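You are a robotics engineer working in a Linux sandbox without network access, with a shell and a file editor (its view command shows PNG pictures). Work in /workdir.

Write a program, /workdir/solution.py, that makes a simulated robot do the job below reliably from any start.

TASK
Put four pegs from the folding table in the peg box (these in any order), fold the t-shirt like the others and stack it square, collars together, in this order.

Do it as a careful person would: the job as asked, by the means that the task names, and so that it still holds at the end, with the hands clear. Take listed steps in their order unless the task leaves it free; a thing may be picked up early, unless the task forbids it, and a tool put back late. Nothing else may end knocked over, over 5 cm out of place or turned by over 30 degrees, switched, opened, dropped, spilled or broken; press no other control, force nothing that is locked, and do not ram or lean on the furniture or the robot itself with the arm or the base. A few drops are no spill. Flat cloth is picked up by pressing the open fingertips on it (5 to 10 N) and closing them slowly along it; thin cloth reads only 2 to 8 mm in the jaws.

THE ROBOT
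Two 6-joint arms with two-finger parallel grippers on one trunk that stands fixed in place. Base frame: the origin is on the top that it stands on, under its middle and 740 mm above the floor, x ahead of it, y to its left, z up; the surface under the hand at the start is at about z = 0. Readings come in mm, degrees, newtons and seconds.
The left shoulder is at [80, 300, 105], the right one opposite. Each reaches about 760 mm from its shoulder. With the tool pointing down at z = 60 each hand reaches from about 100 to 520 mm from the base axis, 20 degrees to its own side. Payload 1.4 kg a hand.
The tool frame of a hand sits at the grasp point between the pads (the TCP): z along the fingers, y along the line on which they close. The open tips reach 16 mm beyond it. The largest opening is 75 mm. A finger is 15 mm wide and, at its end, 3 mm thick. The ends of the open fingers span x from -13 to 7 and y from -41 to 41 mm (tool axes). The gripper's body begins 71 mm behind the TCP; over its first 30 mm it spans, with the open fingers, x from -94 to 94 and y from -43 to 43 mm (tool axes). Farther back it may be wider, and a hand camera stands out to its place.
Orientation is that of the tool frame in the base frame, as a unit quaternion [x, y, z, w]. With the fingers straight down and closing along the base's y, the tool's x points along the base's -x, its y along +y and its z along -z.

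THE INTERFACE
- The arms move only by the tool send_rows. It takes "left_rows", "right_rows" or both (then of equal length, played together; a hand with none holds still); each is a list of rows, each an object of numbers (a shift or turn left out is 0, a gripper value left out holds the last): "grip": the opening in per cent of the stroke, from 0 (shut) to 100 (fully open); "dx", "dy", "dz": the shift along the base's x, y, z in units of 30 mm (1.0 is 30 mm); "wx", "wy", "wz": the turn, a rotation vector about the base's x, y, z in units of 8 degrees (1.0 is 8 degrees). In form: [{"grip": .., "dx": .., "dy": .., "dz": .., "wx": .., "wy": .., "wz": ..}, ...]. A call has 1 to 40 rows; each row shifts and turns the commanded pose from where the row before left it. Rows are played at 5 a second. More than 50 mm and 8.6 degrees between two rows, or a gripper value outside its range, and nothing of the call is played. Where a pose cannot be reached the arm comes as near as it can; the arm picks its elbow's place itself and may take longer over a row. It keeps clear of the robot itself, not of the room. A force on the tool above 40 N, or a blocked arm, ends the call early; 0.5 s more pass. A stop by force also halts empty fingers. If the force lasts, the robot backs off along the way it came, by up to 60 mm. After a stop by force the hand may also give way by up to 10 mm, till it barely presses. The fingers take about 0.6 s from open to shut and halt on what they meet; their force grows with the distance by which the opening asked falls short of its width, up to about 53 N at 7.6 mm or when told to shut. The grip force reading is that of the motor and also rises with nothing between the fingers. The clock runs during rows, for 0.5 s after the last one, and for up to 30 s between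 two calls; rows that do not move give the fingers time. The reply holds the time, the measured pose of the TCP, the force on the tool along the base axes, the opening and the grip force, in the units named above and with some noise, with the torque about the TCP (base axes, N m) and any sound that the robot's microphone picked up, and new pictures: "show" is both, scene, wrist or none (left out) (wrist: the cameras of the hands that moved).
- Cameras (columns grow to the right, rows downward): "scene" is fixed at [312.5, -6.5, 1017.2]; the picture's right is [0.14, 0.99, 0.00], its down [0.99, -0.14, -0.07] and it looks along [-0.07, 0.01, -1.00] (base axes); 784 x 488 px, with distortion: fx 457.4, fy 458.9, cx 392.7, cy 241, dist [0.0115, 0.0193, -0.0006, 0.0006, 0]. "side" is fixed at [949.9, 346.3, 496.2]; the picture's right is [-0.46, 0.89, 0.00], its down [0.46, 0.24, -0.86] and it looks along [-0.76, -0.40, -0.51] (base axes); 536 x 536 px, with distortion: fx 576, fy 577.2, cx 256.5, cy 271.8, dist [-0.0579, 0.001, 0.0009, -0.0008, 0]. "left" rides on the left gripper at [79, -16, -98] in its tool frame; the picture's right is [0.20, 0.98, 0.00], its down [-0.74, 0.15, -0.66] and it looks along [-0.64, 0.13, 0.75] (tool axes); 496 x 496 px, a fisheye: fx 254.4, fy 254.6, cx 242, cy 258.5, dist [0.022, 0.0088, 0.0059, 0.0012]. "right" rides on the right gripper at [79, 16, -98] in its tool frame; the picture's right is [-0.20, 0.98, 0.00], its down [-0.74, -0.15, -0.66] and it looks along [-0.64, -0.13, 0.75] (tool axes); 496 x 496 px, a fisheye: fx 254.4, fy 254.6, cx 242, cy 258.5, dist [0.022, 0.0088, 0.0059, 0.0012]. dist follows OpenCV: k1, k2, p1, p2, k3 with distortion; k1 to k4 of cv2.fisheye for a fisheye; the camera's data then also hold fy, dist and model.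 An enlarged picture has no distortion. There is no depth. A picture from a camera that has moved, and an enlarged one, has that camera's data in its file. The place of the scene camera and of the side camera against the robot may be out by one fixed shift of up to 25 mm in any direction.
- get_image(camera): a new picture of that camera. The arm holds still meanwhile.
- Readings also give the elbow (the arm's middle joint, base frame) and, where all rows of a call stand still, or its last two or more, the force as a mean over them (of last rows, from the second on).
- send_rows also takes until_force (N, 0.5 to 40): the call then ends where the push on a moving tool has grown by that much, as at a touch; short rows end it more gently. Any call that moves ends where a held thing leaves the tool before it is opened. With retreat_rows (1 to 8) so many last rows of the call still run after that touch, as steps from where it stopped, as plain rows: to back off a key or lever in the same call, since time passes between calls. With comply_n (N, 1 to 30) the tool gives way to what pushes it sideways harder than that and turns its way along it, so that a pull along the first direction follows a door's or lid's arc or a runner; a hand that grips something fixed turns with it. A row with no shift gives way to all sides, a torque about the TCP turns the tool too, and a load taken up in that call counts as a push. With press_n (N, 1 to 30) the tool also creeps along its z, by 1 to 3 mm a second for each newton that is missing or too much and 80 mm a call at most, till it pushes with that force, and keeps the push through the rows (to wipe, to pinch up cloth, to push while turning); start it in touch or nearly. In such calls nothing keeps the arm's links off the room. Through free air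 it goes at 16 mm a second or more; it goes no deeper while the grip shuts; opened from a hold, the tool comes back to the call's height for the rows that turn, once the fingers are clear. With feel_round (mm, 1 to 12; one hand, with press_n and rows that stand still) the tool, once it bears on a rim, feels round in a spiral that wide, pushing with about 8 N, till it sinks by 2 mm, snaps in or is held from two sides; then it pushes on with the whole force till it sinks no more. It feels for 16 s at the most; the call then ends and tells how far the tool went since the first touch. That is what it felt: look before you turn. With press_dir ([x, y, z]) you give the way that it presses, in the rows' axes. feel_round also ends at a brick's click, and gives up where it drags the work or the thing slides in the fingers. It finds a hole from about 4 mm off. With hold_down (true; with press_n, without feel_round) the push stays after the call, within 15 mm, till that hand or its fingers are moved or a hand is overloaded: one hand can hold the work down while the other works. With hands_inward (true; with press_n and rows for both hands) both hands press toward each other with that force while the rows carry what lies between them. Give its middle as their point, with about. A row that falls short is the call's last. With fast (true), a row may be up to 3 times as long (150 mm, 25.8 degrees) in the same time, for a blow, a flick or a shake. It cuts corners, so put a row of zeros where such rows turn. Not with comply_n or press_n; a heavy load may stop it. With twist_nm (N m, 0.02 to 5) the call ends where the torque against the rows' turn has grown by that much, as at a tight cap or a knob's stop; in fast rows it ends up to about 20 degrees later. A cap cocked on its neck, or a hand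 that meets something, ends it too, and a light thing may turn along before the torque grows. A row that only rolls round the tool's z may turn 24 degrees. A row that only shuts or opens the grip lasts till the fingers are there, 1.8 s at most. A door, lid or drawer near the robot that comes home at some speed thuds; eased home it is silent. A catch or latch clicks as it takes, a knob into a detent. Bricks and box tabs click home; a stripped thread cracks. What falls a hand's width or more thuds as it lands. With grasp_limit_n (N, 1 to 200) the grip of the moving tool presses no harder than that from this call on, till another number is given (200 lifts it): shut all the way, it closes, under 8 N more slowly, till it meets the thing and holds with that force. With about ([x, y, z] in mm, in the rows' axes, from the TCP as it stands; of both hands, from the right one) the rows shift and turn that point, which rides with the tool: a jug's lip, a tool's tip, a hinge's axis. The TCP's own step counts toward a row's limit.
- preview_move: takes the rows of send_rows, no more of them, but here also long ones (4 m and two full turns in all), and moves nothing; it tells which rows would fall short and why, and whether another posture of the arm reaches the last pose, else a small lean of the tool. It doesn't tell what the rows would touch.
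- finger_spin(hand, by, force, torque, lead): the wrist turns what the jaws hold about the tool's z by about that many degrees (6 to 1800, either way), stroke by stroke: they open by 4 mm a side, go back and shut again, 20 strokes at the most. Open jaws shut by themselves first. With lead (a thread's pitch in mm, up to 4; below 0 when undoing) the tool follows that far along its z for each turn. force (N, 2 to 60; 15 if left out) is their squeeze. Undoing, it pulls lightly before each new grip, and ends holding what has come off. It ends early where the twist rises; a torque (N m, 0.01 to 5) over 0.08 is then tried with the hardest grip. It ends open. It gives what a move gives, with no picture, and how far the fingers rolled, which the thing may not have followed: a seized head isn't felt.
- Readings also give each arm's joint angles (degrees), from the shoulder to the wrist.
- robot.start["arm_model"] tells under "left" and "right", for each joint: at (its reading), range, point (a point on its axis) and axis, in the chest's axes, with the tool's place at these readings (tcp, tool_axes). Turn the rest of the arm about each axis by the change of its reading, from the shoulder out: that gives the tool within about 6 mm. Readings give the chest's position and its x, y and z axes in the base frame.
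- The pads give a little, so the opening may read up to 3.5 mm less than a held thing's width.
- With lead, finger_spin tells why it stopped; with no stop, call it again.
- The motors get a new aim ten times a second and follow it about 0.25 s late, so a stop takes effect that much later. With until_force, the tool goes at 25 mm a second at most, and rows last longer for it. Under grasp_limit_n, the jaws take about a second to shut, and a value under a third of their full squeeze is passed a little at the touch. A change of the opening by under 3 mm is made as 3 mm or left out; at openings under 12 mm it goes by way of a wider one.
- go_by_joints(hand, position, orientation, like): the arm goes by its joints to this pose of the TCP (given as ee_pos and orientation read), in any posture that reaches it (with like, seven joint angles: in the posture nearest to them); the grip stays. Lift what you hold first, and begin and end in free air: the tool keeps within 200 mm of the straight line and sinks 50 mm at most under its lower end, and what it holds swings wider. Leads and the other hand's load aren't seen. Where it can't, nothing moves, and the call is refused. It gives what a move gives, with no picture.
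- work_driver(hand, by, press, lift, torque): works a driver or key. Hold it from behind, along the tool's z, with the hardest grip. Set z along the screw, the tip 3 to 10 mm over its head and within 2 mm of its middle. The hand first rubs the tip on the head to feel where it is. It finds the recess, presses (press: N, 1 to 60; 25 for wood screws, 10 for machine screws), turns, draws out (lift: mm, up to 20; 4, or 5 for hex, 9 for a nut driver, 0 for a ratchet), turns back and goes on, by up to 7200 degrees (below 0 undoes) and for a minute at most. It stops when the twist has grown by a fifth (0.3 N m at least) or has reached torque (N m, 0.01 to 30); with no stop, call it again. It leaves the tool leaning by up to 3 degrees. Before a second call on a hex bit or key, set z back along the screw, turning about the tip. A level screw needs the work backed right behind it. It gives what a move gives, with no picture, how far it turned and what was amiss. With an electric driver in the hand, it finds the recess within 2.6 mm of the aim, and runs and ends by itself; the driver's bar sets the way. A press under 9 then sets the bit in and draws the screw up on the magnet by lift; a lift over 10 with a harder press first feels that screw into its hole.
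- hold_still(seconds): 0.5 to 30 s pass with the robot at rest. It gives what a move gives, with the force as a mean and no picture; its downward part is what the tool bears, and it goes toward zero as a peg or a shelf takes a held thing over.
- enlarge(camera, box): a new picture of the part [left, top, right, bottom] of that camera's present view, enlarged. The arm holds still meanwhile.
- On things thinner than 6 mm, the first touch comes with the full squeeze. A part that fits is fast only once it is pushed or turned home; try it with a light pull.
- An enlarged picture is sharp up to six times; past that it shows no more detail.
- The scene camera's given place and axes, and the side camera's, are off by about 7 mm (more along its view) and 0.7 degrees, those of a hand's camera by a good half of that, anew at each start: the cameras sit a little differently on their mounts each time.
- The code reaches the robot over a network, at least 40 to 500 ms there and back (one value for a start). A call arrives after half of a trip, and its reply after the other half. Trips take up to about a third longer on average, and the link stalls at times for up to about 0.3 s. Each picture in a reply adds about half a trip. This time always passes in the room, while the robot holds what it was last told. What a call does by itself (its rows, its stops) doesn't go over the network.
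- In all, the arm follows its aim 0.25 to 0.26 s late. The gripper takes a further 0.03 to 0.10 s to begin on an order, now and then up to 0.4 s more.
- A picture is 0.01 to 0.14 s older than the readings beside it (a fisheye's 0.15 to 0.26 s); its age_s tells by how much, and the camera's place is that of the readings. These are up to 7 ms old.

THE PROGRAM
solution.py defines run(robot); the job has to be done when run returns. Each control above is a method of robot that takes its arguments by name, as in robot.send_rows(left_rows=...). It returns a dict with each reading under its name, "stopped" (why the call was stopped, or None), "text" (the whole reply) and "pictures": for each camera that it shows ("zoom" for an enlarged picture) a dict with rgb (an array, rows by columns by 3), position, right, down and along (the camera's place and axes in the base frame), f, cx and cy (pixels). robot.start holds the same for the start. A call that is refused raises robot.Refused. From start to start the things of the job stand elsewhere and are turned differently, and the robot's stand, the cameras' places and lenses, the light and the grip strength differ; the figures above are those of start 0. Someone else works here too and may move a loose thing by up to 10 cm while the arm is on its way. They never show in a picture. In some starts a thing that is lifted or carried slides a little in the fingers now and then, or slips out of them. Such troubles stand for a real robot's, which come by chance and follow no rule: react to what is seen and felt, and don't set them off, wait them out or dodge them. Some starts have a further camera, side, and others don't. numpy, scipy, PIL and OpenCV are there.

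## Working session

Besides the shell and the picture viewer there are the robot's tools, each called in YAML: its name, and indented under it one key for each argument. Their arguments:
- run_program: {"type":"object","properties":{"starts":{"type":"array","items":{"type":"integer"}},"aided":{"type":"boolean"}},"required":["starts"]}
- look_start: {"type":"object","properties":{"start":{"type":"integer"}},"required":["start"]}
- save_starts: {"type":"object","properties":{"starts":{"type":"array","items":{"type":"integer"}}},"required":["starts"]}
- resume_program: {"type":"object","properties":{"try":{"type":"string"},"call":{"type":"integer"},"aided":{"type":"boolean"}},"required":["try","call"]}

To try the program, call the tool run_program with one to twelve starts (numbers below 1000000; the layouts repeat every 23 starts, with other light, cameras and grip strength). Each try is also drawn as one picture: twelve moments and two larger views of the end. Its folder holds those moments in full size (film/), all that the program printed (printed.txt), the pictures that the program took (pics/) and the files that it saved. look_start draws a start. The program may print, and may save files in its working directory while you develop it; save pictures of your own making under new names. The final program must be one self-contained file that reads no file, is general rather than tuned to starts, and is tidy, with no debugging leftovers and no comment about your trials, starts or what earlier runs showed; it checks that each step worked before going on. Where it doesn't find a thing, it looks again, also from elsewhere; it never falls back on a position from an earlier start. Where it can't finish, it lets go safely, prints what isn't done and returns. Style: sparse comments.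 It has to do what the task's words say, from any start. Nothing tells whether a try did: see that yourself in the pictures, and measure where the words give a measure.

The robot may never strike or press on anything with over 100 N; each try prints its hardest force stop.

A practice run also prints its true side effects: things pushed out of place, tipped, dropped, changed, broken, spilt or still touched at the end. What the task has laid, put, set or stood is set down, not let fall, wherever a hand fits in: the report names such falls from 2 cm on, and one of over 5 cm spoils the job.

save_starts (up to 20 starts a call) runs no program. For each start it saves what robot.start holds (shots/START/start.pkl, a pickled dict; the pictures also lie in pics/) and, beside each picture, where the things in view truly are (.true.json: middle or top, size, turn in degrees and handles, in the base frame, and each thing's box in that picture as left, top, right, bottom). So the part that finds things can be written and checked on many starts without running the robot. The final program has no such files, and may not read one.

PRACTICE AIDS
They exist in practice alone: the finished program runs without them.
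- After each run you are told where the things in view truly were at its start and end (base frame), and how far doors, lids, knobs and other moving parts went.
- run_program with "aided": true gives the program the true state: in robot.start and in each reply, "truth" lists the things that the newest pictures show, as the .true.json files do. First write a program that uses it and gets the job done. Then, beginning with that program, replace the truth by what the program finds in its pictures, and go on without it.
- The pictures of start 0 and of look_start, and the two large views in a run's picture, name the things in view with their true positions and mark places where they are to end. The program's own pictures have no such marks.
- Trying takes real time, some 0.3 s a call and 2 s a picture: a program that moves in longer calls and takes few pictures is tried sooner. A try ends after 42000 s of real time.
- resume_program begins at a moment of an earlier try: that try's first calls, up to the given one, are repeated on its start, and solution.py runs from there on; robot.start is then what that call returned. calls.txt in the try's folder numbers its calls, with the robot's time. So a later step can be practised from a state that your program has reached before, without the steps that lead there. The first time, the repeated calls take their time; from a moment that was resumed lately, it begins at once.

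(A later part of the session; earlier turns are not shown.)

```bash
cd /workdir; cat src/h_fold.py src/j_stack.py src/z_run.py src/exp14.py src/devlog.py
```

```text
class Folder(Cloth):
    """Folds the spread shirt like those on the pile: both sides in, then the collar over onto the hem."""

    def __init__(self, bench):
        super().__init__(bench)
        self.size = np.array(bench.pile[2:]) + (3, 2)
        self.patience = 2

    def expect(self, excess, what):
        """Gives up a fold that is beyond a limit; after a few such, only one that is far beyond it."""
        note('expect', what, excess)  # dev
        if excess > (0 if self.patience > 0 else 15):
            self.patience -= 1
            raise Spoilt(what)

    def insist(self, step):
        """Repeats a step for as long as its pinch comes up empty and the shirt stays as it was."""
        for _ in range(3):
            with contextlib.suppress(Missed):
                return step()
        raise Spoilt('the cloth could not be pinched')

    def pinch_in_turn(self, paths, creeps, early):
        """The hand that reaches across takes its corner and lifts it inward, which makes room for the other arm."""
        path, late = paths[early], OTHER[early]
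        self.pinch({early: path}, creeps)
        self.carry({early: path[2:WAIT + 1]}, 150)
        try:
            self.pinch({late: paths[late]}, creeps)
        except Missed:
            self.rig.park([late])
            self.rig.move({early: [path[2], raised(path[1], path[1][2] + 4)]}, 130)
            self.let_go([early])
            raise

    def turn_over(self, options, line, insides, thickness, sweep, early=None):
        """Carries a flap across a fold line, given as a frame that heads the way the flap goes."""
        def creep(hand, w):
            return (JAW / 2 - 2) * closing_way(w, insides[hand])

        def arc(hand, w):
            s, u = line.of(w[:2] + creep(hand, w))
            path = [waypoint(line(s * math.cos(a) - thickness * a / math.pi, u),
                             w[2] + (14 - 0.62 * s) * math.sin(a) + (thickness + 4) * a / math.pi, w[3], w[4:])
                    for a in np.radians((30, 65, 100, 135, 160, 180))]
            end = self.rig.arms[hand].within(path[-1])
            return path[:-1] + [raised(end, thickness + 4 + tip_drop(end, 26))]

        paths = self.choose(options, arc, early)
        if paths is None:
            self.miss('the flap is out of reach')
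        creeps = {h: creep(h, path[1]) for h, path in paths.items()}
        if early:
            self.pinch_in_turn(paths, creeps, early)
            paths[early][2] = paths[early][WAIT]
        else:
            self.pinch(paths, creeps)
        self.carry({h: path[2:] for h, path in paths.items()}, [130, 190, 190, 190, 150, 90], rest=1)
        note('turned', {h: self.rig.pos(h) - p[-1][:3] for h, p in paths.items()})  # dev
        self.let_go(paths, dict.fromkeys(paths, sweep * line.axes[0]), 20 + sweep)

    def fold_side(self, mask, hem, hand, offsets):
        """Folds a side in along the line that lies so far from the middle at the hem and at the sleeve."""
        side, rim = SIDE[hand], outline(mask)
        s, u = hem.of(rim).T * [[1], [side]]
        sleeve = rim[np.argmax(np.where(s > 240, u - 0.15 * np.abs(s - 345), -999))]
        into, inset = inward(mask, sleeve), 17 + 4 * self.misses
        corner = hem(s[(u > 90) & (u < 125)].min() + 17, side * (np.percentile(u[(s < 110) & (u > 120)], 70) - inset))
        ends = hem([(20, side * offsets[0]), (345, side * offsets[1])])
        line = Frame(ends[0], heading(ends[1] - ends[0]) - 90 * side)
        options = {hand: self.pinches(hand, sleeve + (inset + 2) * into, line.head, 0.6),
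                   OTHER[hand]: self.pinches(OTHER[hand], corner, line.head, 0.4)}
        self.turn_over(options, line, {hand: into, OTHER[hand]: way(hem.head - 45 * side)}, 6, 9, OTHER[hand])

    def fold_sides(self):
        half = self.size[1] / 2
        offsets = half + np.array([-12.5, -3.0])
        mask, hem = self.spread()

        def first():
            nonlocal mask, hem
            if self.misses:
                mask = self.see()
                hem = register(mask, hem, body_pattern())
            self.fold_side(mask, hem, 'left', offsets)

        self.insist(first)
        pattern = hem.of(outline(mask))[::3]

        def second():
            mask = self.see()
            fit = register(mask, hem, pattern[(pattern[:, 0] > 40) & (pattern[:, 1] < 50)])
            off = edges(mask, fit, (110, 170, 230, 290, 350))[0] - half + 7
            note('left folded', fit, off)  # dev
            self.expect(max(np.abs(off).max() - 20, fit.of(GRID[mask])[:, 1].max() - half - 24), 'the left side is not folded straight')
            self.fold_side(mask, fit, 'right', offsets - 0.6 * np.clip([off[:2].mean(), off[2:].mean()], -14, 14))

        self.insist(second)
        return hem.head

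    def end_pinches(self, mask, frame, turn, inset, offset, height=0.0):
        """Pinches for both corners of the far end of a strip or a packet."""
        s, u = frame.of(outline(mask)).T
        middle, options = np.mean(np.percentile(u[s > s.max() - 130], (3, 97))), {}
        for hand in HANDS:
            across = middle + offset * SIDE[hand]
            end = s[np.abs(u - across - 8 * SIDE[hand]) < 6].max(initial=s.max() - 50)
            options[hand] = self.pinches(hand, frame(end - inset - 4 * self.misses, across), frame.head + turn * SIDE[hand], 1.2, height)
        return options

    def fold_collar(self, head):
        mask = self.see()
        centre, yaw, long, _ = measure_packet(mask)
        head += wrap(yaw - head, 180)
        strip = Frame(centre + long / 2 * way(head), head)
        left, right = edges(mask, strip, (-320, -260, -200, -140, -80))
        note('strip', strip, long, left, right)  # dev
        self.expect(max(np.abs(left - right - self.size[1] + 7)[2:].max() - 22, np.ptp(strip.of(GRID[mask])[:, 1]) - self.size[1] - 32,
                        abs(long - SHIRT_LENGTH - 8) - 40), 'the sides are not folded straight')
        line = Frame(strip(-self.size[0] - 12, 0), head + 180)
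        self.turn_over(self.end_pinches(mask, strip, 45, 14, 72), line, {h: way(head - 135 * SIDE[h]) for h in HANDS}, 12, 25)
        return head

    def untidiness(self, packet):
        return max(np.abs(packet.size - self.size).max() - 20, packet.bulge - 15, 100 * (0.88 - packet.fill))

    def fold(self):
        """Returns the folded shirt's mask and the heading of its fold."""
        head = self.fold_sides()
        head = self.insist(lambda: self.fold_collar(head))
        mask = self.see(8.0)
        self.expect(self.untidiness(Packet(mask, head)) - 10, 'the collar is not folded over straight')
        return mask, head


class Stacker(Folder):
    """Brings the folded shirt onto the pile."""

    def __init__(self, bench):
        super().__init__(bench)
        self.pile = Pile(bench)

    def clear_space(self):
        """Pushes the pile aside where it leaves too little room to spread the shirt."""
        pile = self.pile
        pile.locate()
        pile.home = pile.rest = pile.frame
        options = []
        for shift in (0, 50, 75, 100, 125):
            centre = pile.home.origin + (0, math.copysign(shift, pile.home.origin[1]))
            if shift == 0 or pile.room(np.array(complex(*centre)), np.array(pile.home.head)) > 12:
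                options.append((self.choose_frame((centre, *self.bench.pile[1:]))[0] + 120 * (shift > 0) + shift, shift, centre))
        _, shift, centre = min(options)
        if shift:
            pile.rest = Frame(centre, pile.home.head)
            pile.note_cloth(grown(self.see(20.0), 4))
            pile.slide_to(pile.rest)
            pile.rest = pile.frame
        self.frame = self.laid = self.choose_frame(self.bench.pile)[1]

    def set_down(self, hand):
        """With the pile in the working space, the shirt is left as a heap next to the trunk."""
        if self.pile.lies_at(self.pile.rest):
            return super().set_down(hand)
        here = self.rig.aim[hand]
        self.rig.move({hand: [raised(here, max(here[2], 130)), self.over(hand, (here[:2] + self.frame(100, 0)) / 2, 450),
                              self.over(hand, self.frame(100, 0), 520), self.over(hand, self.frame(100, 0), 70)]}, 260)
        self.let_go([hand])

    def station(self, hand, w, source, frame, z):
        """The waypoint that has a hand's fingertips, which pinched at w, at a height when the packet has moved from source to frame."""
        arm = self.rig.arms[hand]
        fit = arm.within(raised(moved(w, (source.origin, source.head), (frame.origin, frame.head)), z + 8))
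        return arm.within(raised(fit - np.r_[10 * attitude(fit)[:2, 2], 0, 0, 0, 0], z + tip_drop(fit, 4)))

    def transfer(self, mask, packet, base):
        """Draws the packet by its fold up a ramp, so that it hardly drags on the pile, and lays it down about its collar end."""
        pile, long = self.pile, np.clip(packet.size[0], 212, 240)
        source = Frame(packet.frame(packet.size[0] / 2, 0), packet.frame.head)
        goal = Frame(pile.frame(long / 2 + 9, 0), pile.frame.head)
        start, aside = goal.of(source.origin)
        ramp = [(radius * way(slope) + (-long, PILE_TOP + 8)) for radius, slope in (
            (43, 120), (100, 58), (long - 38, 42), (long - 32, 26), (long - 20, 12), (long, 0.5))]
        ramp = [(start - 0.2 * base, base + 38)] + [point for point in ramp[:2] if point[0] > start] + ramp[2:]
        shares = np.r_[np.interp([s for s, _ in ramp[:-4]], (start, max(ramp[-4][0] - 25, start + 1)), (1, 0)), 0, 0, 0, 0]
        stations = [(Frame(goal(s, share * aside), goal.head + share * (source.head - goal.head)), z) for (s, z), share in zip(ramp, shares)]

        def creep(w):
            return 14 * closing_way(w, -source.axes[0])

        def course(hand, w):
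            held = w + np.r_[creep(w) + 15 * attitude(w)[:2, 2], 0, 0, 0, 0]
            return [self.station(hand, held, source, *station) for station in stations]

        paths = self.choose(self.end_pinches(mask, packet.frame, 0, 16, 70, base), course)
        if paths is None:
            self.miss('the pile is out of reach')
        self.pinch(paths, {h: creep(path[1]) for h, path in paths.items()})
        self.carry({h: path[2:] for h, path in paths.items()}, [130] + [180] * (len(stations) - 2) + [130], rest=1)
        note('laid', {h: self.rig.pos(h) - p[-1][:3] for h, p in paths.items()})  # dev
        self.let_go(paths, dict.fromkeys(paths, 9 * goal.axes[0]))

    def misfit(self, packet):
        """How far the packet's edges lie from the pile's, at the worst corner."""
        corners = self.pile.frame.of(rectangle(packet.frame.origin, packet.frame.head, *packet.size))
        return np.abs(corners - rectangle(np.zeros(2), 0, self.pile.length, self.pile.width)).max()

    def see_stacked(self):
        """The shirt's mask and rectangle on the pile, whose place is corrected where it shows beyond the fold."""
        mask = self.see(PILE_TOP + 6)
        packet = Packet(mask, self.pile.frame.head)
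        self.pile.follow(mask)
        note('on pile', self.pile.frame, self.pile.frame.of(packet.frame.origin), packet.frame.head - self.pile.frame.head, self.untidiness(packet), self.misfit(packet))  # dev
        record(self, 'on pile', self.pile.frame.origin)  # dev
        return mask, packet

    def lay_on_pile(self, head):
        pile = self.pile

        def fetch():
            mask = self.see(8.0)
            self.transfer(mask, Packet(mask, head), 0.0)

        self.insist(fetch)
        for attempt in range(3):
            mask, packet = self.see_stacked()
            short = pile.length / 2 - pile.frame.of(packet.frame(packet.size[0] / 2, 0))[0]
            if attempt == 2 or short + max(packet.size[0] - pile.length, 0) / 2 < 19:
                break
            with contextlib.suppress(Missed):
                self.transfer(mask, packet, PILE_TOP)
        self.expect(max(self.untidiness(packet), self.misfit(packet) - 20) - 6, 'the t-shirt does not lie square on the pile')
        pile.load()

    def make_room(self):
        """Takes a spoilt shirt off the pile and pushes the pile away, so that the shirt can be spread again."""
        pile = self.pile
        for _ in range(4):
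            mask = self.see(20.0)
            lying_on = grown(mask, -14) & filled(rectangle(pile.frame.origin, pile.frame.head, pile.length, pile.width))
            if lying_on.sum() < 20:
                break
            spot = min(GRID[lying_on], key=lambda p: dist(p, pile.frame.origin))
            for hand in sorted(HANDS, key=lambda h: self.rig.arms[h].span(spot)):
                paths = self.choose({hand: self.pinches(hand, spot, pile.frame.head, 0.1)})
                if paths:
                    with contextlib.suppress(Spoilt):
                        self.pinch(paths)
                        self.set_down(hand)
                    break
        pile.note_cloth(grown(mask, 4))
        pile.locate()
        pile.slide_to(pile.rest)
        pile.rest = pile.frame

    def stack(self):
        pile = self.pile
        self.clear_space()
        for _ in range(7):
            try:
                mask, head = self.fold()
                pile.note_cloth(grown(mask, 4))
                pile.locate()
                if pile.slide(functools.partial(pile.out_of_line, Packet(mask, head).frame)) > 50:
                    raise Failed('the pile could not be brought within reach')
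                return self.lay_on_pile(head)
            except (Spoilt, *MISREADINGS):
                note('SPOILT', repr(__import__('sys').exc_info()[1]))  # dev
                if not pile.lies_at(pile.rest):
                    self.make_room()
        raise Failed('the t-shirt could not be folded and stacked neatly')

    def inspect(self):
        _, packet = self.see_stacked()
        if max(self.untidiness(packet), self.misfit(packet) - 20) > 8:
            raise Failed('the t-shirt does not lie square on the pile')


def run(robot):
    rig = Rig(robot)
    bench = Bench(rig)
    undone = []

    def attempt(step, what):
        try:
            step()
            return True
        except (Failed, robot.Refused, *MISREADINGS) as trouble:
            note('FAILED', what, __import__('traceback').format_exc()[-700:])  # dev
            undone.append(f'{what} ({trouble})')
            with contextlib.suppress(robot.Refused):
                rig.put_down()
            return False

    if (attempt(bench.survey, 'pegs and t-shirt') and attempt(bench.stow_pegs, 'pegs and t-shirt')
            and attempt(bench.clear_box, 't-shirt')):
        stacker = Stacker(bench)
        stacked = attempt(stacker.stack, 't-shirt')
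        if attempt(stacker.pile.go_home, 'putting the pile back') and stacked:
            attempt(stacker.inspect, 't-shirt')
    attempt(bench.restore_box, 'putting the box back')
    attempt(rig.park, 'moving the hands clear')
    print('Not done: ' + '; '.join(undone) if undone else 'Done.')


_wrap(Cloth,'open_further',before=_limit(135))
_wrap(Stacker,'clear_space',lambda c,r:checkpoint(c,'heap'))
_wrap(Stacker,'inspect',before=lambda c:checkpoint(c,'final'))
_expect=Folder.expect
def _lenient(self,excess,what):
    if 'square on' in what: return note('expect',what,excess)
    _expect(self,excess,what)
Folder.expect=_lenient
_run=run
def run(robot):
    _T0[0]=time.time(); note('BEGIN',time.strftime('%H:%M:%S',time.gmtime()))
    try: _run(robot); note('END',time.time()-_T0[0])
    except Exception as e:
        import traceback; note(traceback.format_exc()); print(repr(e)[:100])
    finally: dump(robot)


import pickle, time
_LOG = []
_F = []
def _fmt(x):
    if isinstance(x, np.ndarray): return np.round(x, 1).tolist()
    if isinstance(x, (float, np.floating)): return round(float(x), 2)
    if isinstance(x, (list, tuple)): return [_fmt(y) for y in x]
    if isinstance(x, Frame): return _fmt([x.origin, x.head])
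    if isinstance(x, dict): return {k: _fmt(y) for k, y in x.items()}
    return x
def note(*a):
    if not _F: _F.append(open('log.txt', 'w'))
    print(*(['mask'] if a[0] == 'mask' else [_fmt(x) for x in a]), file=_F[0], flush=True)
    if not str(a[0]).startswith('  #'): _LOG.append(('note', tuple(repr(x) if isinstance(x, (Exception, Frame)) else x for x in a), {}))
_call = Rig.call
_N = [0]
def _logged(self, name, **kw):
    t = time.time()
    r = _call(self, name, **kw)
    _N[0] += 1
    notes = [l[:170] for l in r['text'].split('\n') if not l.startswith(('left_', 'right_', 'chest', 'time', 'left joints', 'right joints', 'taken', 'stops so far'))]
    hands = [h for h in HANDS if h + '_rows' in kw and h + '_ee_pos' in r]
    st = ' '.join(f"{h[0]}{np.round(self.pos(h)).astype(int).tolist()} w{r[h+'_width']} F{np.round(r[h+'_ft_force']).astype(int).tolist()}" for h in hands)
    n = len(kw[hands[0] + '_rows']) if hands else kw.get('camera', '')
    note(f"  #{_N[0]} t={r.get('time')} +{time.time()-t:.0f}s {name} {n} {st}", *notes)
    for x in r.get('truth') or []:
        if x['name'] == 'blue t-shirt' and name != 'preview_move' and r.get('pictures'): note('  # shirt', np.array(x['own_corners']).astype(int).tolist(), x['neck'], x['lies_open'])
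    _LOG.append((name, kw, dict(r, call=_N[0], errors={h: self.arms[h].errors.copy() for h in HANDS}, scene_error=self.scene_error.copy(), aim={h: self.aim[h].copy() for h in HANDS},
                 reading={h: self.reading(h) for h in HANDS}, widths={h: self.width(h) for h in HANDS})))
    return r
Rig.call = _logged
def dump(robot):
    for e in _LOG:
        if e[0] in('get_image','enlarge'):
            e[2]['pictures']={k:dict(p,rgb=cv2.imencode('.jpg',np.ascontiguousarray(p['rgb']),[cv2.IMWRITE_JPEG_QUALITY,95,cv2.IMWRITE_JPEG_SAMPLING_FACTOR,cv2.IMWRITE_JPEG_SAMPLING_FACTOR_444])[1].tobytes()) for k,p in e[2]['pictures'].items()}
    L=[(e[0],{},e[2]) if e[0]=='preview_move' else e for e in _LOG]
    with open('log.pkl', 'wb') as f: pickle.dump((robot.start, L), f)

def truth_now():
    T={}
    for e in _LOG[::-1]:
        if e[0] in('get_image','enlarge'):
            for t in e[2].get('truth') or []: T.setdefault(t['name'],t)
            break
    return T
def record(c,tag,p=None,radius=150):
    if p is not None: c.rig.peek(np.array(p,float),radius)
    note('TRUTH',tag,_N[0],[(n[:10],t['centre'],t.get('yaw')) for n,t in truth_now().items() if 'shirt' in n])
def snap(c):
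    if 'side' in c.rig.robot.start['pictures']: c.rig.call('get_image',camera='side')
def checkpoint(c,tag):
    B=c.bench; rig=c.rig
    _LOG.append(('state',dict(tag=tag,call=_N[0],errors={h:rig.arms[h].errors for h in HANDS},scene_error=rig.scene_error,homes=rig.homes,limits=B.limits,pile=B.pile,box=B.box,box_home=B.box_home,
        home=(c.pile.home.origin,c.pile.home.head),rest=(c.pile.rest.origin,c.pile.rest.head),frame=(c.frame.origin,c.frame.head),stage=c.stage,held=c.held,aim=dict(rig.aim),sent=dict(rig.sent)),{}))
    note('CHECKPOINT',tag,_N[0],round(time.time()-_T0[0]))
_T0=[time.time()]
def _wrap(cls,name,after=None,before=None):
    f=getattr(cls,name)
    def g(self,*a,**k):
        if before: before(self)
        r=f(self,*a,**k)
        if after: after(self,r)
        return r
    setattr(cls,name,g)
def _limit(minutes):
    def check(c):
        if time.time()-_T0[0]>minutes*60: raise Failed('time')
    return check
_wrap(Cloth,'spread',lambda c,r:checkpoint(c,'spread'))
_wrap(Folder,'fold_sides',lambda c,r:checkpoint(c,'strip'))
_wrap(Folder,'fold',lambda c,r:(checkpoint(c,'packet'),record(c,'packet')))
_wrap(Stacker,'lay_on_pile',lambda c,r:checkpoint(c,'stacked'),lambda c:checkpoint(c,'slid'))
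_wrap(Pile,'locate',lambda P,r:note('TRUTH pile',P.frame,[(n[7],t['centre'],t['yaw']-90) for n,t in truth_now().items() if 'folded' in n]))
Spoilt.__init__=lambda self,why:(note('spoilt',why),Exception.__init__(self,why))[1]
```

```bash
cd /workdir; cat src/i_pile.py
```

```text
def spin(deg):
    return np.exp(1j * np.radians(deg))


def level(z):
    """Complex numbers as points of the table."""
    return np.stack([np.real(z), np.imag(z)], -1)


def fingertip(arm, p, yaw, lean):
    """The waypoint that has the shut fingertips skim the table at p; a far-reaching arm is soft and has to bear down."""
    w = waypoint(p, 0, yaw, lean)
    w[:3] = at(p - 14 * attitude(w)[:2, 2], np.interp(arm.span(p), (300, 480, 660), (4, 0, -15)) + tip_drop(w, 0))
    return w


class Pile:
    """The pile of folded shirts, which a fingertip pushes into reach of both hands and back. Its frame heads for the fold."""

    def __init__(self, bench):
        self.bench, self.rig = bench, bench.rig
        centre, collar, self.length, self.width = bench.pile
        self.home = self.rest = self.frame = Frame(centre, wrap(collar + 180))
        self.top, self.bias = PILE_TOP, np.zeros(3)
        self.note_cloth(np.zeros(GRID.shape[:2], bool))
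        self.sides, self.slants, self.turns, self.lengths, backs, asides = np.array(list(self.strokes())).T
        self.contacts = spin(self.sides) * (1j * asides - backs) - 9 * (self.sides % 180 > 0)

    def strokes(self):
        """Pushes on a side that move the pile along an arc: the slanted force's lever sets the bend."""
        for side, slant, bend, length in itertools.product((0, 90, 180, 270), (0, -9, 9), (0, -0.15, 0.15, -0.3, 0.3), (25, 55, 95, 145)):
            back = (self.width if side % 180 else self.length) / 2 - 1
            aside = -(math.radians(bend) * 72 ** 2 + back * way(slant)[1]) / way(slant)[0]
            if abs(aside) < 62 and abs(bend) * length < 30:
                yield side, slant, bend * length, length, back, aside

    def note_cloth(self, mask):
        self.cloth, self.free = mask, depth_in(self.bench.table & ~mask)
        self.space = depth_in((self.bench.table | np.roll(self.bench.table, 22, 0)) & ~mask)

    def mask(self, view):
        table = self.bench.table
        if self.top > PILE_TOP:
            return shirt_mask(view, table, PILE_TOP + 4)
        mask = pile_mask(view, table)[0]
        if mask.sum() * CELL ** 2 > 1.15 * self.length * self.width:
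            mask = largest(mask & (sample(table, view.place[:2] + (GRID - view.place[:2]) / (1 - PILE_TOP / view.place[2])) > 0.5))
        return mask

    def locate(self, before=None):
        """Measures where the pile lies, given where it is expected and where it was."""
        loaded, known = self.top > PILE_TOP, [self.frame, before or self.frame]
        spots = [known[0].origin, known[1].origin, self.home.origin]
        view = self.bench.look()
        for radius in (150, 200, 170, 220, 170, 220, 0):
            mask = self.mask(view) if view else None
            if view and mask.sum() > 6000 and (grown(mask, 6) & ~view.plan(PILE_TOP)[1]).sum() < 60:
                centre, yaw, length, width = measure_packet(mask)
                note('pile at', centre, yaw, length, width, self.frame)  # dev
                if dist((length, width), (self.length, self.width)) < (60 if loaded else 18):
                    guess = min(known, key=lambda frame: dist(frame.origin, centre)).head
                    head = guess + wrap(yaw - guess, 90 if loaded else 180) - self.bias[2]
                    self.frame = Frame(Frame(centre, head)(-self.bias[:2]), head)
                    self.bench.pile = self.frame.origin, head + 180, self.length, self.width
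                    return
            if radius:
                spots = [GRID[mask].mean(0)] + spots if view and mask.sum() > 2500 else spots
                view = self.rig.peek(spots[0], radius)
                spots = spots[1:] + spots[:1]
        raise Failed('the pile was lost from sight')

    def showing(self, view, cover):
        """How far the pile reaches beyond its supposed place, if it shows past the fold of the shirt that covers it."""
        bright, _, blue, _ = tints(view, PILE_TOP)
        stations = np.arange(-150.0, 150.0)

        def profile(image, middle=0, half=40):
            band = np.dstack(np.meshgrid(stations + self.length / 2, np.linspace(middle - half, middle + half, 11)))
            return np.median(sample(image.astype(np.float32), self.frame(band)), 0)

        beyond = stations > stations[profile(cover) > 0.5].max(initial=-150)
        beside = max(0, *(np.median(profile(bright - blue, side * 135, 15)[beyond][:14]) for side in (1, -1)))
        yellow = profile(bright - blue)[beyond] - beside
        peak = yellow[:14].argmax()
        ended = yellow[peak:] < yellow[peak] / 2
        return stations[beyond][peak + ended.argmax()] if yellow[peak] > 0.2 and ended.any() else None

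    def follow(self, cover):
        """Notes how far the pile has been drawn along by the shirt laid on it."""
        ahead, view = self.frame(self.length / 2 + 30, 0), self.bench.look()
        if not view.plan(PILE_TOP)[1][filled(rectangle(ahead, self.frame.head, 80, 240))].all():
            view = self.rig.peek(ahead, 140) or view
        shift = self.showing(view, cover)
        note('showing', shift)  # dev
        if shift is not None:
            self.frame = Frame(self.frame(shift, 0), self.frame.head)
            self.bench.pile = self.frame.origin, self.frame.head + 180, self.length, self.width

    def load(self):
        """Notes how the outline has changed with the shirt on top."""
        frame, self.top = self.frame, PILE_TOP + 22
        self.note_cloth(np.zeros_like(self.cloth))
        self.locate()
        self.frame, self.bias = frame, np.r_[frame.of(self.frame.origin), self.frame.head - frame.head]

    def room(self, centre, head):
        """How far the pile stays off the table's edge and the cloth, at poses with complex centres."""
        ring = along(rectangle(np.zeros(2), 0, self.length, self.width)[[0, 1, 2, 3, 0]], 55) @ (1, 1j)
        return sample(self.space, level(centre[..., None] + spin(head)[..., None] * ring)).min(-1)

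    def pushed(self, centre, head, share=1.0):
        """The poses to which a share of each stroke leads."""
        turns = share * self.turns
        return centre + share * self.lengths * spin(head + self.sides + self.slants + turns / 2), head + turns

    def strain(self, centre, head):
        """How far each stroke's contact lies beyond what each arm reaches with ease."""
        tip, ahead = centre + spin(head) * self.contacts, spin(head + self.sides)
        reaches = (735, 720, 690, 660, 620, 580, 470, 380) if self.top == PILE_TOP else (735, 715, 680, 635, 570, 490, 420, 360)
        strains = []
        for arm in self.rig.arms.values():
            out = tip - complex(*arm.base)
            reach = np.interp(np.abs(np.angle(ahead / out, deg=True)), (60, 75, 90, 105, 120, 135, 150, 180), reaches)
            strains.append(np.max([np.abs(out) - reach, 200 - np.abs(out), 230 - np.abs(tip), -5 * (62 + arm.side * np.angle(out, deg=True)),
                                   2 * (70 - arm.off_fence(level(tip - 60 * ahead)))], 0))
        return np.array(strains)

    def plan(self, excesses):
        """The strokes that begin the best series of pushes to a pose where no excess is left, the best first."""
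        centre, head, spent = np.array([[complex(*self.frame.origin)]]), np.array([[self.frame.head]]), np.zeros((1, 1))
        first = np.arange(len(self.sides))[None]
        ratings = np.full(first.size, np.inf)

        def lack(*pose):
            return 1.5 * np.maximum(np.array(excesses(*pose)) + 14, 0).sum(0)

        idle = lack(centre, head).item()
        for _ in range(6):
            end = self.pushed(centre, head)
            strain = np.maximum(self.strain(centre, head), self.strain(*end)).min(0)
            landing = sample(self.free, level(centre + spin(head) * (self.contacts - 36 * spin(self.sides))))
            spent = spent + 10 + 0.02 * self.lengths + 0.08 * (np.abs(self.turns) + np.abs(self.slants)) + np.interp(strain, (-30, 0, 30, 300), (0, 4, 60, 9000))
            spent = spent + 3 * np.maximum(10 - np.minimum(self.room(*end), self.room(*self.pushed(centre, head, 0.5))), 0) + np.maximum(15 - landing, 0)
            spent = spent + 0.0015 * self.lengths ** 2 * (end[0].real > 640)
            total = (spent + lack(*end)).ravel()
            first = np.broadcast_to(first, spent.shape).ravel()
            np.minimum.at(ratings, first, total)
            order = np.argsort(total)[:6000]
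            cells = np.c_[level(end[0].ravel()[order]) // 22, end[1].ravel()[order] // 9]
            kept = order[np.sort(np.unique(cells, axis=0, return_index=True)[1])[:150]]
            centre, head, spent, first = (values.ravel()[kept, None] for values in (*end, spent, first))
        note('plan', np.sort(ratings)[:3])  # dev
        return [stroke for stroke in np.argsort(ratings)[:25] if ratings[stroke] < idle + 8]

    def clearance(self, hand, w, frame):
        """How far the gripper stays off the table, the cloth on it and the pile."""
        points = self.rig.arms[hand].shell(raised(w, tip_drop(w, 0)))
        beside = (np.abs(frame.of(points[:, :2])) - (self.length / 2 - 6, self.width / 2 - 6)).max(1)
        return min((points[:, 2] - 2 - 20 * sample(self.cloth, points)).min(), np.maximum(beside, points[:, 2] - self.top - 3).min())

    def pushers(self, hand, contacts, frames):
        """(cost, hand, path) of the ways to lead the fingertips through contacts, which head the way of the push."""
        arm = self.rig.arms[hand]
        for ahead, roll in itertools.product((8, 22, 35), range(-120, 121, 30)):
            path = []
            for contact in contacts:
                az = arm.radial(contact.origin)
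                ways = (fingertip(arm, contact.origin, az + roll, ahead * contact.axes[0] + extra * way(az)) for extra in sorted(range(-30, 70, 5), key=abs))
                path += itertools.islice((w for w in ways if arm.margin(w) > 3.5), 1)
            room = min(self.clearance(hand, *pair) for pair in zip(path, frames)) if len(path) == len(contacts) else -99
            if room > -2:
                lean = max(math.hypot(*w[4:]) for w in path)
                yield 0.5 * lean + 14 * (ahead < 20) - 3 * min(room, 10) + 0.02 * abs(roll) + 3 * max(0, 8 - arm.room(arm.sweep(path))), hand, path

    def land(self, hand, w):
        """Brings the fingertips down to the table, where they meet only the bottom shirt; returns whether they got there."""
        rig = self.rig
        rig.move({hand: [raised(w, 50), w]}, speed=[170, 80], rest=1)
        for _ in range(3):
            height = rig.pos(hand)[2] - tip_drop(w, 0)
            note('floor', height)  # dev
            if height < 6:
                break
            rig.move({hand: rig.here(hand, rig.aim[hand][2] - min(height - 2, 8))}, speed=40, rest=1)
        return height < 10

    def push(self, stroke):
        """Makes a stroke with a fingertip on the bottom shirt; returns whether an arm can."""
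        rig, start = self.rig, (complex(*self.frame.origin), self.frame.head)
        shares, gaps = np.array([(0, 0, 0.33, 0.67, 1, 1), (36, 10, 0, 0, 0, 20)])
        slips = 0.012 * self.slants[stroke] * self.lengths[stroke] * shares
        frames = [Frame(level(centres[stroke]), heads[stroke]) for centres, heads in (self.pushed(*start, share) for share in shares)]
        contacts = [Frame(f(level(self.contacts[stroke] + offset * spin(self.sides[stroke]))), f.head + self.sides[stroke])
                    for f, offset in zip(frames, 1j * slips - gaps)]
        able = [hand for hand, strain in zip(HANDS, self.strain(*start)[:, stroke]) if strain < 40]
        for _, hand, path in sorted((o for h in able for o in self.pushers(h, contacts, frames)), key=lambda o: o[0])[:6:2]:
            if rig.can_follow({hand: [raised(path[0], 110)] + path}):
                note('push', hand, self.sides[stroke], self.slants[stroke], self.turns[stroke], self.lengths[stroke], self.frame, frames[-1], path[1], path[-2])  # dev
                rig.park([OTHER[hand]])
                rig.travel({hand: raised(path[0], 110)}, opening=0)
                if self.land(hand, path[0]) and (
                        rig.move({hand: path[1:-1]}, speed=[70, 100, 100, 100], rest=1)
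                        or rig.move({hand: [rig.here(hand, rig.pos(hand)[2] + 5), raised(path[-2], path[-2][2] + 7)]}, speed=70, rest=1)):
                    self.frame = frames[-1]
                note('pushed', rig.pos(hand) - rig.aim[hand][:3], rig.pos(hand)[2] - tip_drop(path[-2], 0))  # dev
                back = rig.here(hand, shift=path[-1][:2] - path[-2][:2])
                rig.move({hand: [raised(back, back[2] + 15), raised(back, 150)]}, speed=[100, 230])
                return True
        return False

    def slide(self, excesses):
        """Pushes the pile till none of the excesses of its pose is above zero. Returns the largest that is left."""
        for pushes in itertools.count():
            before = self.frame
            left = np.max(excesses(np.array([complex(*before.origin)]), np.array([before.head])))
            note('left', left)  # dev
            if left < 2.5 * max(0, pushes - 3) or pushes == 12 or not any(map(self.push, self.plan(excesses))):
                return left
            self.locate(before)

    def slide_to(self, goal):
        return self.slide(lambda centre, head: [np.abs(centre - complex(*goal.origin)) - 20, 2 * (np.abs(head - goal.head) - 11)])

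    def lies_at(self, goal):
        return dist(self.frame.origin, goal.origin) < 40 and abs(self.frame.head - goal.head) < 22

    def go_home(self):
        if self.frame is not self.home:
            self.locate()
            self.slide_to(self.home)
        if not self.lies_at(self.home):
            raise Failed('the pile is not back in its place')

    def out_of_line(self, packet, centre, head):
        """By how much a pose of the pile keeps both hands from drawing a packet, given by its frame, straight onto it."""
        bearing = np.angle(centre - complex(*packet.origin), deg=True)
        excesses = [17 - self.room(centre, head), 4 * (np.abs(bearing - packet.head) - 11), 4 * (np.abs(bearing - head) - 11)]
        folds = [centre + spin(head) * complex(self.length / 2 - 15, 70 * SIDE[hand]) - complex(*arm.base) for hand, arm in self.rig.arms.items()]
        return excesses + [np.abs(fold) - 620 for fold in folds]
```

```bash
cd /workdir; cat src/e_pegs.py
```

```text
SURVEY_POSES = ((230, 100, -50), (420, 130, 30), (330, 240, -10), (330, -110, -100), (490, 110, -85), (210, -50, -45),
                (300, 40, -70), (380, 200, -60), (260, 160, -100))
PEG_SLOTS = ((0, 20, 0, 7), (0, -20, 0, 7), (17, 0, 48, 23), (-17, 0, 48, 23))
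SEARCH_SPOTS = ((300, -200), (300, 200), (500, 0), (200, 0), (500, -350), (500, 350), (250, -450), (680, -100))


class Bench:
    """The table as the robot knows it: calibration, the pile, and the work with pegs and box."""

    def __init__(self, rig):
        self.rig = rig
        self.limits = self.table = None
        self.pile = None
        self.box = self.box_home = None

    def look(self, region=None):
        self.rig.park()
        return self.rig.scene_view(region)

    def headroom(self, hand, w, opening):
        """How far the gripper stays off the box and the pile."""
        points, gaps = np.vstack([self.rig.arms[hand].shell(w), fingertips(w, opening)]), []
        for centre, yaw, length, width, top in ((*self.box, *BOX), (*self.pile, PILE_TOP)):
            beside = np.abs((points[:, :2] - centre) @ rot_z(yaw)[:2, :2]) - (length / 2, width / 2)
            gaps.append(np.c_[beside, points[:, 2] - top].max(1).min())
        return min(gaps)

    def ground(self, p):
        """The height of what lies under the cloth at p."""
        return PILE_TOP + 6 if (np.abs(Frame(*self.pile[:2]).of(p)) < np.array(self.pile[2:]) / 2 - 4).all() else 0.0

    def survey(self):
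        """Relates both arms to the scene camera by the wood grain, then measures the pile."""
        rig = self.rig
        scene = self.look()
        self.mark_table([scene])
        reference, known = scene.grain()
        shots, glances = [], []
        for hand in HANDS:
            matched = 0
            for i, (x, y, yaw) in enumerate(SURVEY_POSES):
                if i >= 6 and matched >= 5:
                    break
                rig.travel({hand: waypoint((x, y * SIDE[hand]), 160, yaw * SIDE[hand])}, opening=0, rest=1)
                glances.append((hand, rig.reading(hand), rig.wrist_view(hand)))
                match = match_grain(glances[-1][2], reference, known & self.table)
                note('grain', hand, i, match and len(match[1][0]))  # dev
                if match:
                    shots.append((*glances[-1], match[1]))
                    matched += 1
            rig.park()
        rig.scene_error = calibrate(scene, shots, rig.arms, rig.homes)
        note('calibration', rig.scene_error, rig.arms['left'].errors, rig.arms['right'].errors)  # dev
        for hand in HANDS:
            rig.sync(hand, rig.sent[hand])
        views = [scene.moved(rig.scene_error)] + [view.on_arm(rig.arms[h], *reading) for h, reading, view in glances]
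        self.mark_table(views)
        reference, known = views[0].grain()
        rig.grain = reference, known & self.table
        self.measure_pile(views)

    def mark_table(self, views):
        self.limits = find_table(views)
        self.table = ((GRID > self.limits[0]) & (GRID < self.limits[1])).all(-1)
        if self.limits[1, 0] < 800:
            self.rig.arms['left'].fence = self.limits[1] - (165, 0)
        note('table', self.limits.ravel())  # dev

    def measure_pile(self, views):
        masks = [pile_mask(view, self.table)[0] for view in views]
        spots = [GRID[m].mean(0) for m in sorted(masks, key=lambda m: abs(m.sum() - 10000))[:2] if m.sum() > 400]
        for spot in spots + [np.array(s, float) for s in SEARCH_SPOTS]:
            for radius in (150, 180, 210):
                view = self.rig.peek(spot, radius)
                if view is None:
                    break
                pile = find_pile(view, self.table)
                note('pile', spot, pile)  # dev
                if pile and dist(pile[0], spot) < 45 and 150 < pile[3] < pile[2] < 300:
                    self.pile = pile
                    return
                mask = pile_mask(view, self.table)[0]
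                if mask.sum() < 1500:
                    break
                spot = GRID[mask].mean(0)
        raise Failed('the pile of folded shirts was not found')

    def search(self, finder):
        """What a finder makes of the scene picture or, failing that, of wrist pictures round the table."""
        found = finder(self.look())
        for spot in SEARCH_SPOTS:
            if found or not sample(self.table, np.array([spot], float))[0]:
                continue
            view = self.rig.peek(np.array(spot, float), 170)
            found = view and finder(view)
        return found

    def locate_box(self, guess=None):
        box = self.search(lambda view: find_box(view, self.table, guess))
        if not box:
            raise Failed('the peg box was not found')
        return box

    def loose_pegs(self, view, box):
        taken = grown(filled(rectangle(*box, *BOX[:2])), 4) | ~grown(self.table, -20) | (GRID[..., 0] < 0) | filled(rectangle((0, 0), 0, 150, 150))
        for arm in self.rig.arms.values():
            taken |= filled(rectangle(arm.base + (0, 130 * arm.side), 0, 130, 380))
        if self.pile:
            taken |= grown(filled(rectangle(*self.pile)), 12)
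        return [peg for peg in find_pegs(view, self.table) if sample(taken, peg[0][None])[0] < 0.5]

    def stow_pegs(self):
        stowed, tries, box = 0, [], None
        for _ in range(14):
            view = self.look()
            box = find_box(view, self.table, box) or self.locate_box()
            pegs = self.loose_pegs(view, box)
            note('pegs', stowed, box, pegs)  # dev
            if stowed >= 4 and all(sum(dist(p[0], t) < 20 for t in tries) > 1 for p in pegs):
                return
            pegs = pegs or self.search(lambda v: self.loose_pegs(v, box))
            if not pegs:
                if stowed < 4:
                    print(f'Only {stowed} pegs were seen going into the box, but no other is left on the table.')
                return
            peg = min(pegs, key=lambda p: dist(p[0], box[0]) + 500 * sum(dist(p[0], t) < 20 for t in tries))
            earlier = sum(dist(peg[0], t) < 20 for t in tries)
            tries.append(peg[0])
            stowed += self.stow(peg, box, PEG_SLOTS[min(stowed, 3)], view, earlier)
        if stowed < 4:
            raise Failed(f'only {stowed} of the four pegs are in the box')

    def grips(self, hand, p, closing, opening, height, tilts=(0,)):
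        """(cost, waypoint) of the ways to stand the fingertips at a height over p, closing along a heading."""
        arm, found = self.rig.arms[hand], []
        for yaw, lean, tilt in itertools.product(arm.yaws(p, closing), range(-36, 37, 6), tilts):
            w = waypoint(p, 0, yaw, lean * way(yaw) + tilt * way(yaw + 90))
            w[2] = height + tip_drop(w, opening)
            if arm.margin(w) > 4 and arm.margin(raised(w, w[2] + 25)) > 2:
                found.append((abs(lean) + 2.5 * abs(tilt) + 0.03 * abs(yaw - arm.radial(p)) + 0.01 * arm.span(p), w))
        return sorted(found, key=lambda option: option[0])

    def carried(self, hand, pick, start, goal, rise):
        """Waypoints that bring a thing, held at pick, from the pose start to the pose goal or its half turn."""
        arm, found = self.rig.arms[hand], []
        for turn in wrap(goal[1] - start[1], 180) + np.array([0, -180, 180]):
            w = raised(moved(pick, start, (goal[0], start[1] + turn)), pick[2] + rise)
            if abs(w[3] - arm.radial(w)) < 114 and arm.margin(w) > 4:
                found.append(w)
        return found

    def plan_peg(self, peg, goals, skip):
        """Hand, pick and place for the first of the goals that the arms can serve."""
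        refused, asked = set(), 0
        for (goal, rise), shift in itertools.product(goals, (0, 24, -24)):
            picks = [(cost, hand, pick) for hand in HANDS for cost, pick in
                     self.grips(hand, peg[0] + shift * way(peg[1]), peg[1] + 90, 36, 2, (0, 7, -7, 14, -14))]
            options = [(cost + 0.02 * abs(place[3] - pick[3]), hand, pick, place) for cost, hand, pick in picks
                       if (hand, *pick) not in refused for place in self.carried(hand, pick, peg, goal, rise)]
            options.sort(key=lambda option: option[0])
            for _, hand, pick, place in options[2 * skip:][:10]:
                inward = pick - np.r_[9 * unit(pick[:2] - self.rig.arms[hand].base), 4, 0, 0, 0]
                path = [raised(pick, 90), inward, pick, raised(pick, 90), raised(place, 90), place]
                if self.rig.can_follow({hand: path}):
                    return hand, pick, place, goal
                asked += 1
                if asked == 60:
                    return None
                if not self.rig.can_follow({hand: path[:3]}):
                    refused.add((hand, *pick))
        return None

    def stow(self, peg, box, slot, view, skip):
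        """Brings a peg into the box, or to a free spot that both hands reach. Returns whether it is in the box."""
        rig = self.rig

        def seat(box):
            return box[0] + rot_z(box[1])[:2, :2] @ slot[:2], box[1] + slot[2]

        _, red, blue, seen = tints(view, 0.0, self.table)
        taken = ~seen | (np.abs(red) > 0.2)
        for centre, yaw in find_pegs(view, self.table):
            taken |= filled(rectangle(centre, yaw, 90, 30))
        room = ndimage.distance_transform_edt(~grown(grown(taken, -3), 3)) * CELL
        free = GRID.reshape(-1, 2)[np.argmax(np.minimum(room, 90) - 0.15 * np.linalg.norm(GRID - (280, 0), axis=-1))]
        goals = [(seat(box), slot[3])] + [((free, yaw), 1) for yaw in (0, 60, 120)]
        plan = self.plan_peg(peg, goals, skip) or self.plan_peg(peg, goals, 0)
        note('plan', plan)  # dev
        if plan is None:
            return False
        hand, pick, place, goal = plan
        to_box = goal is goals[0][0]
        rig.travel({hand: raised(pick, 85)}, opening=38, rest=1)
        others = [p[0] for p in find_pegs(view, self.table) if dist(p[0], peg[0]) > 5]
        close = [p[0] - peg[0] for p in find_pegs(rig.wrist_view(hand), self.table)
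                 if dist(p[0], peg[0]) < 130 and all(dist(p[0], other) > 20 for other in others)]
        note('hover', close)  # dev
        if close and min(map(np.linalg.norm, close)) > 14 and not skip:
            return False
        rig.move({hand: raised(pick, 45)}, speed=150)
        rig.move({hand: raised(pick, pick[2] - 7)}, speed=45, rest=1)
        note('touch', rig.pos(hand) - pick[:3])  # dev
        if rig.pos(hand)[2] > pick[2] + 9:
            rig.move({hand: raised(pick, 85)})
            return False
        rig.move({hand: raised(pick, rig.pos(hand)[2] + 1)}, speed=45)
        rig.jaws(hand, 0)
        if not 8 < rig.width(hand) < 24:
            rig.jaws(hand, 38)
            return False
        heap = grown(shirt_mask(view, self.table, 50.0), 60)
        way_over = np.array(rig.arms[hand].route(pick, place, 0))[:, :2]
        height = 145 if sample(heap, np.linspace(way_over[:-1], way_over[1:], 6)).any() else 85
        rig.move({hand: rig.arms[hand].route(pick, place, height) + [raised(place, 85)]}, rest=1)
        if to_box and rig.width(hand) > 8:
            now = find_box(rig.wrist_view(hand), self.table, box)
            note('box', now and (now[0] - box[0], wrap(now[1] - box[1], 180)))  # dev
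            if now and (dist(now[0], box[0]) > 9 or abs(wrap(now[1] - box[1], 180)) > 8):
                box = self.locate_box()
                options = self.carried(hand, pick, peg, seat(box), slot[3])
                to_box = bool(options)
                place = options[0] if options else raised(pick, pick[2] + 1)
                rig.travel({hand: raised(place, 85)}, rest=1)
        if rig.width(hand) < 8:
            return False
        rig.move({hand: raised(place, 62)}, speed=120)
        rig.move({hand: place}, speed=50, rest=1)
        held, height = rig.width(hand), rig.pos(hand)[2]
        note('place', held, height - place[2])  # dev
        if height > place[2] + 6:
            rig.move({hand: raised(place, height)})
        rig.jaws(hand, held + 7)
        rig.move({hand: rig.here(hand, 80)}, speed=150)
        return to_box and held > 8

    def plan_drag(self, stations):
        """Hand and waypoints that drag the box by a wall through poses (centre, yaw)."""
        box, options = self.box, []
        for hand, side in itertools.product(HANDS, (0, 90, 180, 270)):
            arm = self.rig.arms[hand]
            wall = box[0] + way(box[1] + side) * (BOX[side % 180 // 90] / 2 - 4)
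            for cost, pick in self.grips(hand, wall, box[1] + side, 8, 24, (0, 6, -6)):
                path = [pick] + [moved(pick, box, station) for station in stations]
                if all(arm.margin(w) > 4 and abs(w[3] - arm.radial(w)) < 114 for w in path):
                    crowding = max(0, 6 - arm.room(arm.sweep([raised(pick, 95)] + path + [raised(path[-1], 95)])))
                    options.append((cost + 10 * (side % 180 > 0) + 4 * crowding, hand, path))
        options.sort(key=lambda option: option[0])
        for _, hand, path in options[:20]:
            if self.rig.can_follow({hand: [raised(path[0], 95)] + path + [raised(path[-1], 95)]}):
                return hand, path, stations[-1]
        return None

    def drag_box(self, hand, path, goal):
        rig = self.rig
        rig.park([OTHER[hand]])
        rig.travel({hand: raised(path[0], 95)}, opening=32, rest=1)
        if not self.box_stands(hand):
            return
        outward = unit(path[0][:2] - self.box[0])
        for offset in (0, 10, -10):
            pick = path[0] + np.r_[offset * outward, 0, 0, 0, 0]
            rig.move({hand: [raised(pick, 72), pick]}, speed=70, rest=1)
            note('wall', offset, rig.pos(hand) - pick[:3])  # dev
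            if rig.pos(hand)[2] < pick[2] + 9:
                rig.jaws(hand, 0, grasp_limit_n=25)
                if 2 < rig.width(hand) < 15 and rig.move({hand: path[1:]}, speed=130, rest=1):
                    self.box = goal
                rig.jaws(hand, 22, grasp_limit_n=200)
                break
            rig.move({hand: raised(pick, 72)})
        rig.move({hand: rig.here(hand, 95)}, speed=150, rest=1)
        self.box_stands(hand)

    def box_stands(self, hand):
        """Whether the box is where it is thought to be; if not, its pose is put right."""
        now = find_box(self.rig.wrist_view(hand), self.table, self.box) or self.locate_box(self.box)
        note('box', now, self.box)  # dev
        if dist(now[0], self.box[0]) < 15 and abs(now[1] - self.box[1]) < 10:
            return True
        self.box = now
        return False

    def slide_box(self, goal):
        """Brings the box to a pose; near the trunk it goes straight in and out."""
        for _ in range(6):
            centre, yaw = self.box
            note('slide', self.box, goal)  # dev
            if dist(centre, goal[0]) < 18 and abs(yaw - goal[1]) < 10:
                return
            leave = enter = []
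            if dist(centre, goal[0]) > 45:
                leave = [(np.array([190.0, centre[1]]), yaw)] if centre[0] < 170 else []
                enter = [(goal[0] + (140, 0), goal[1])] if goal[0][0] < 100 else []
            halfway = np.array([280.0, (centre[1] + goal[0][1]) / 2]), (yaw + goal[1]) / 2
            plan = self.plan_drag(leave + enter + [goal]) or self.plan_drag(leave + [halfway])
            if plan is None:
                return
            self.drag_box(*plan)

    def clear_box(self):
        """Slides the box beside the trunk, to make room for the shirt."""
        self.box = self.box_home = self.locate_box()
        x = max(self.limits[0, 0], -45) + BOX[0] / 2 + 6
        for side in math.copysign(1, self.box[0][1]) * np.array([1, -1]):
            self.slide_box((np.array([x, 124 * side]), self.box[1] - wrap(self.box[1], 180)))
            if self.box[0][0] < 70:
                return
        raise Failed('the peg box could not be moved out of the way')

    def restore_box(self):
        if self.box_home:
            self.slide_box(self.box_home)
            if dist(self.box[0], self.box_home[0]) > 40 or abs(self.box[1] - self.box_home[1]) > 25:
                raise Failed('the peg box is not back in its place')
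```

```bash
cd /workdir; ls runs | tail -14; grep -h "approached as far" runs/022_start139/log.txt runs/022_start146/log.txt | cut -c1-420 | head -12
```

```text
021_start135
021_start137
022_start138
022_start139
022_start141
022_start142
022_start144
022_start145
022_start146
022_start149
022_start151
022_start152
022_start156
022_start159
  #158 t=389.5 +22s send_rows 5 l[462, 215, 16] w34.8 F[11, 0, 8] r[154, 137, 20] w34.8 F[0, 5, 8] right hand out of reach, approached as far as the arm can: row 5 (row 5: the arm would meet the robot's body; short by 10.0 mm and 0.0 degrees)
  #166 t=406.2 +18s send_rows 5 l[454, 216, 18] w34.8 F[5, -1, 2] r[155, 136, 21] w34.8 F[0, 3, 9] right hand out of reach, approached as far as the arm can: row 5 (row 5: the arm would meet the robot's body; short by 3.0 mm and 0.0 degrees)
  #161 t=420.8 +252s send_rows 20 l[157, 78, 37] w4.2 F[2, 0, 3] r[134, -55, 37] w2.1 F[0, 1, 3] left hand out of reach, approached as far as the arm can: row 19 (row 19: the arm would meet the robot's body; short by 4.0 mm and 0.0 degrees)
```

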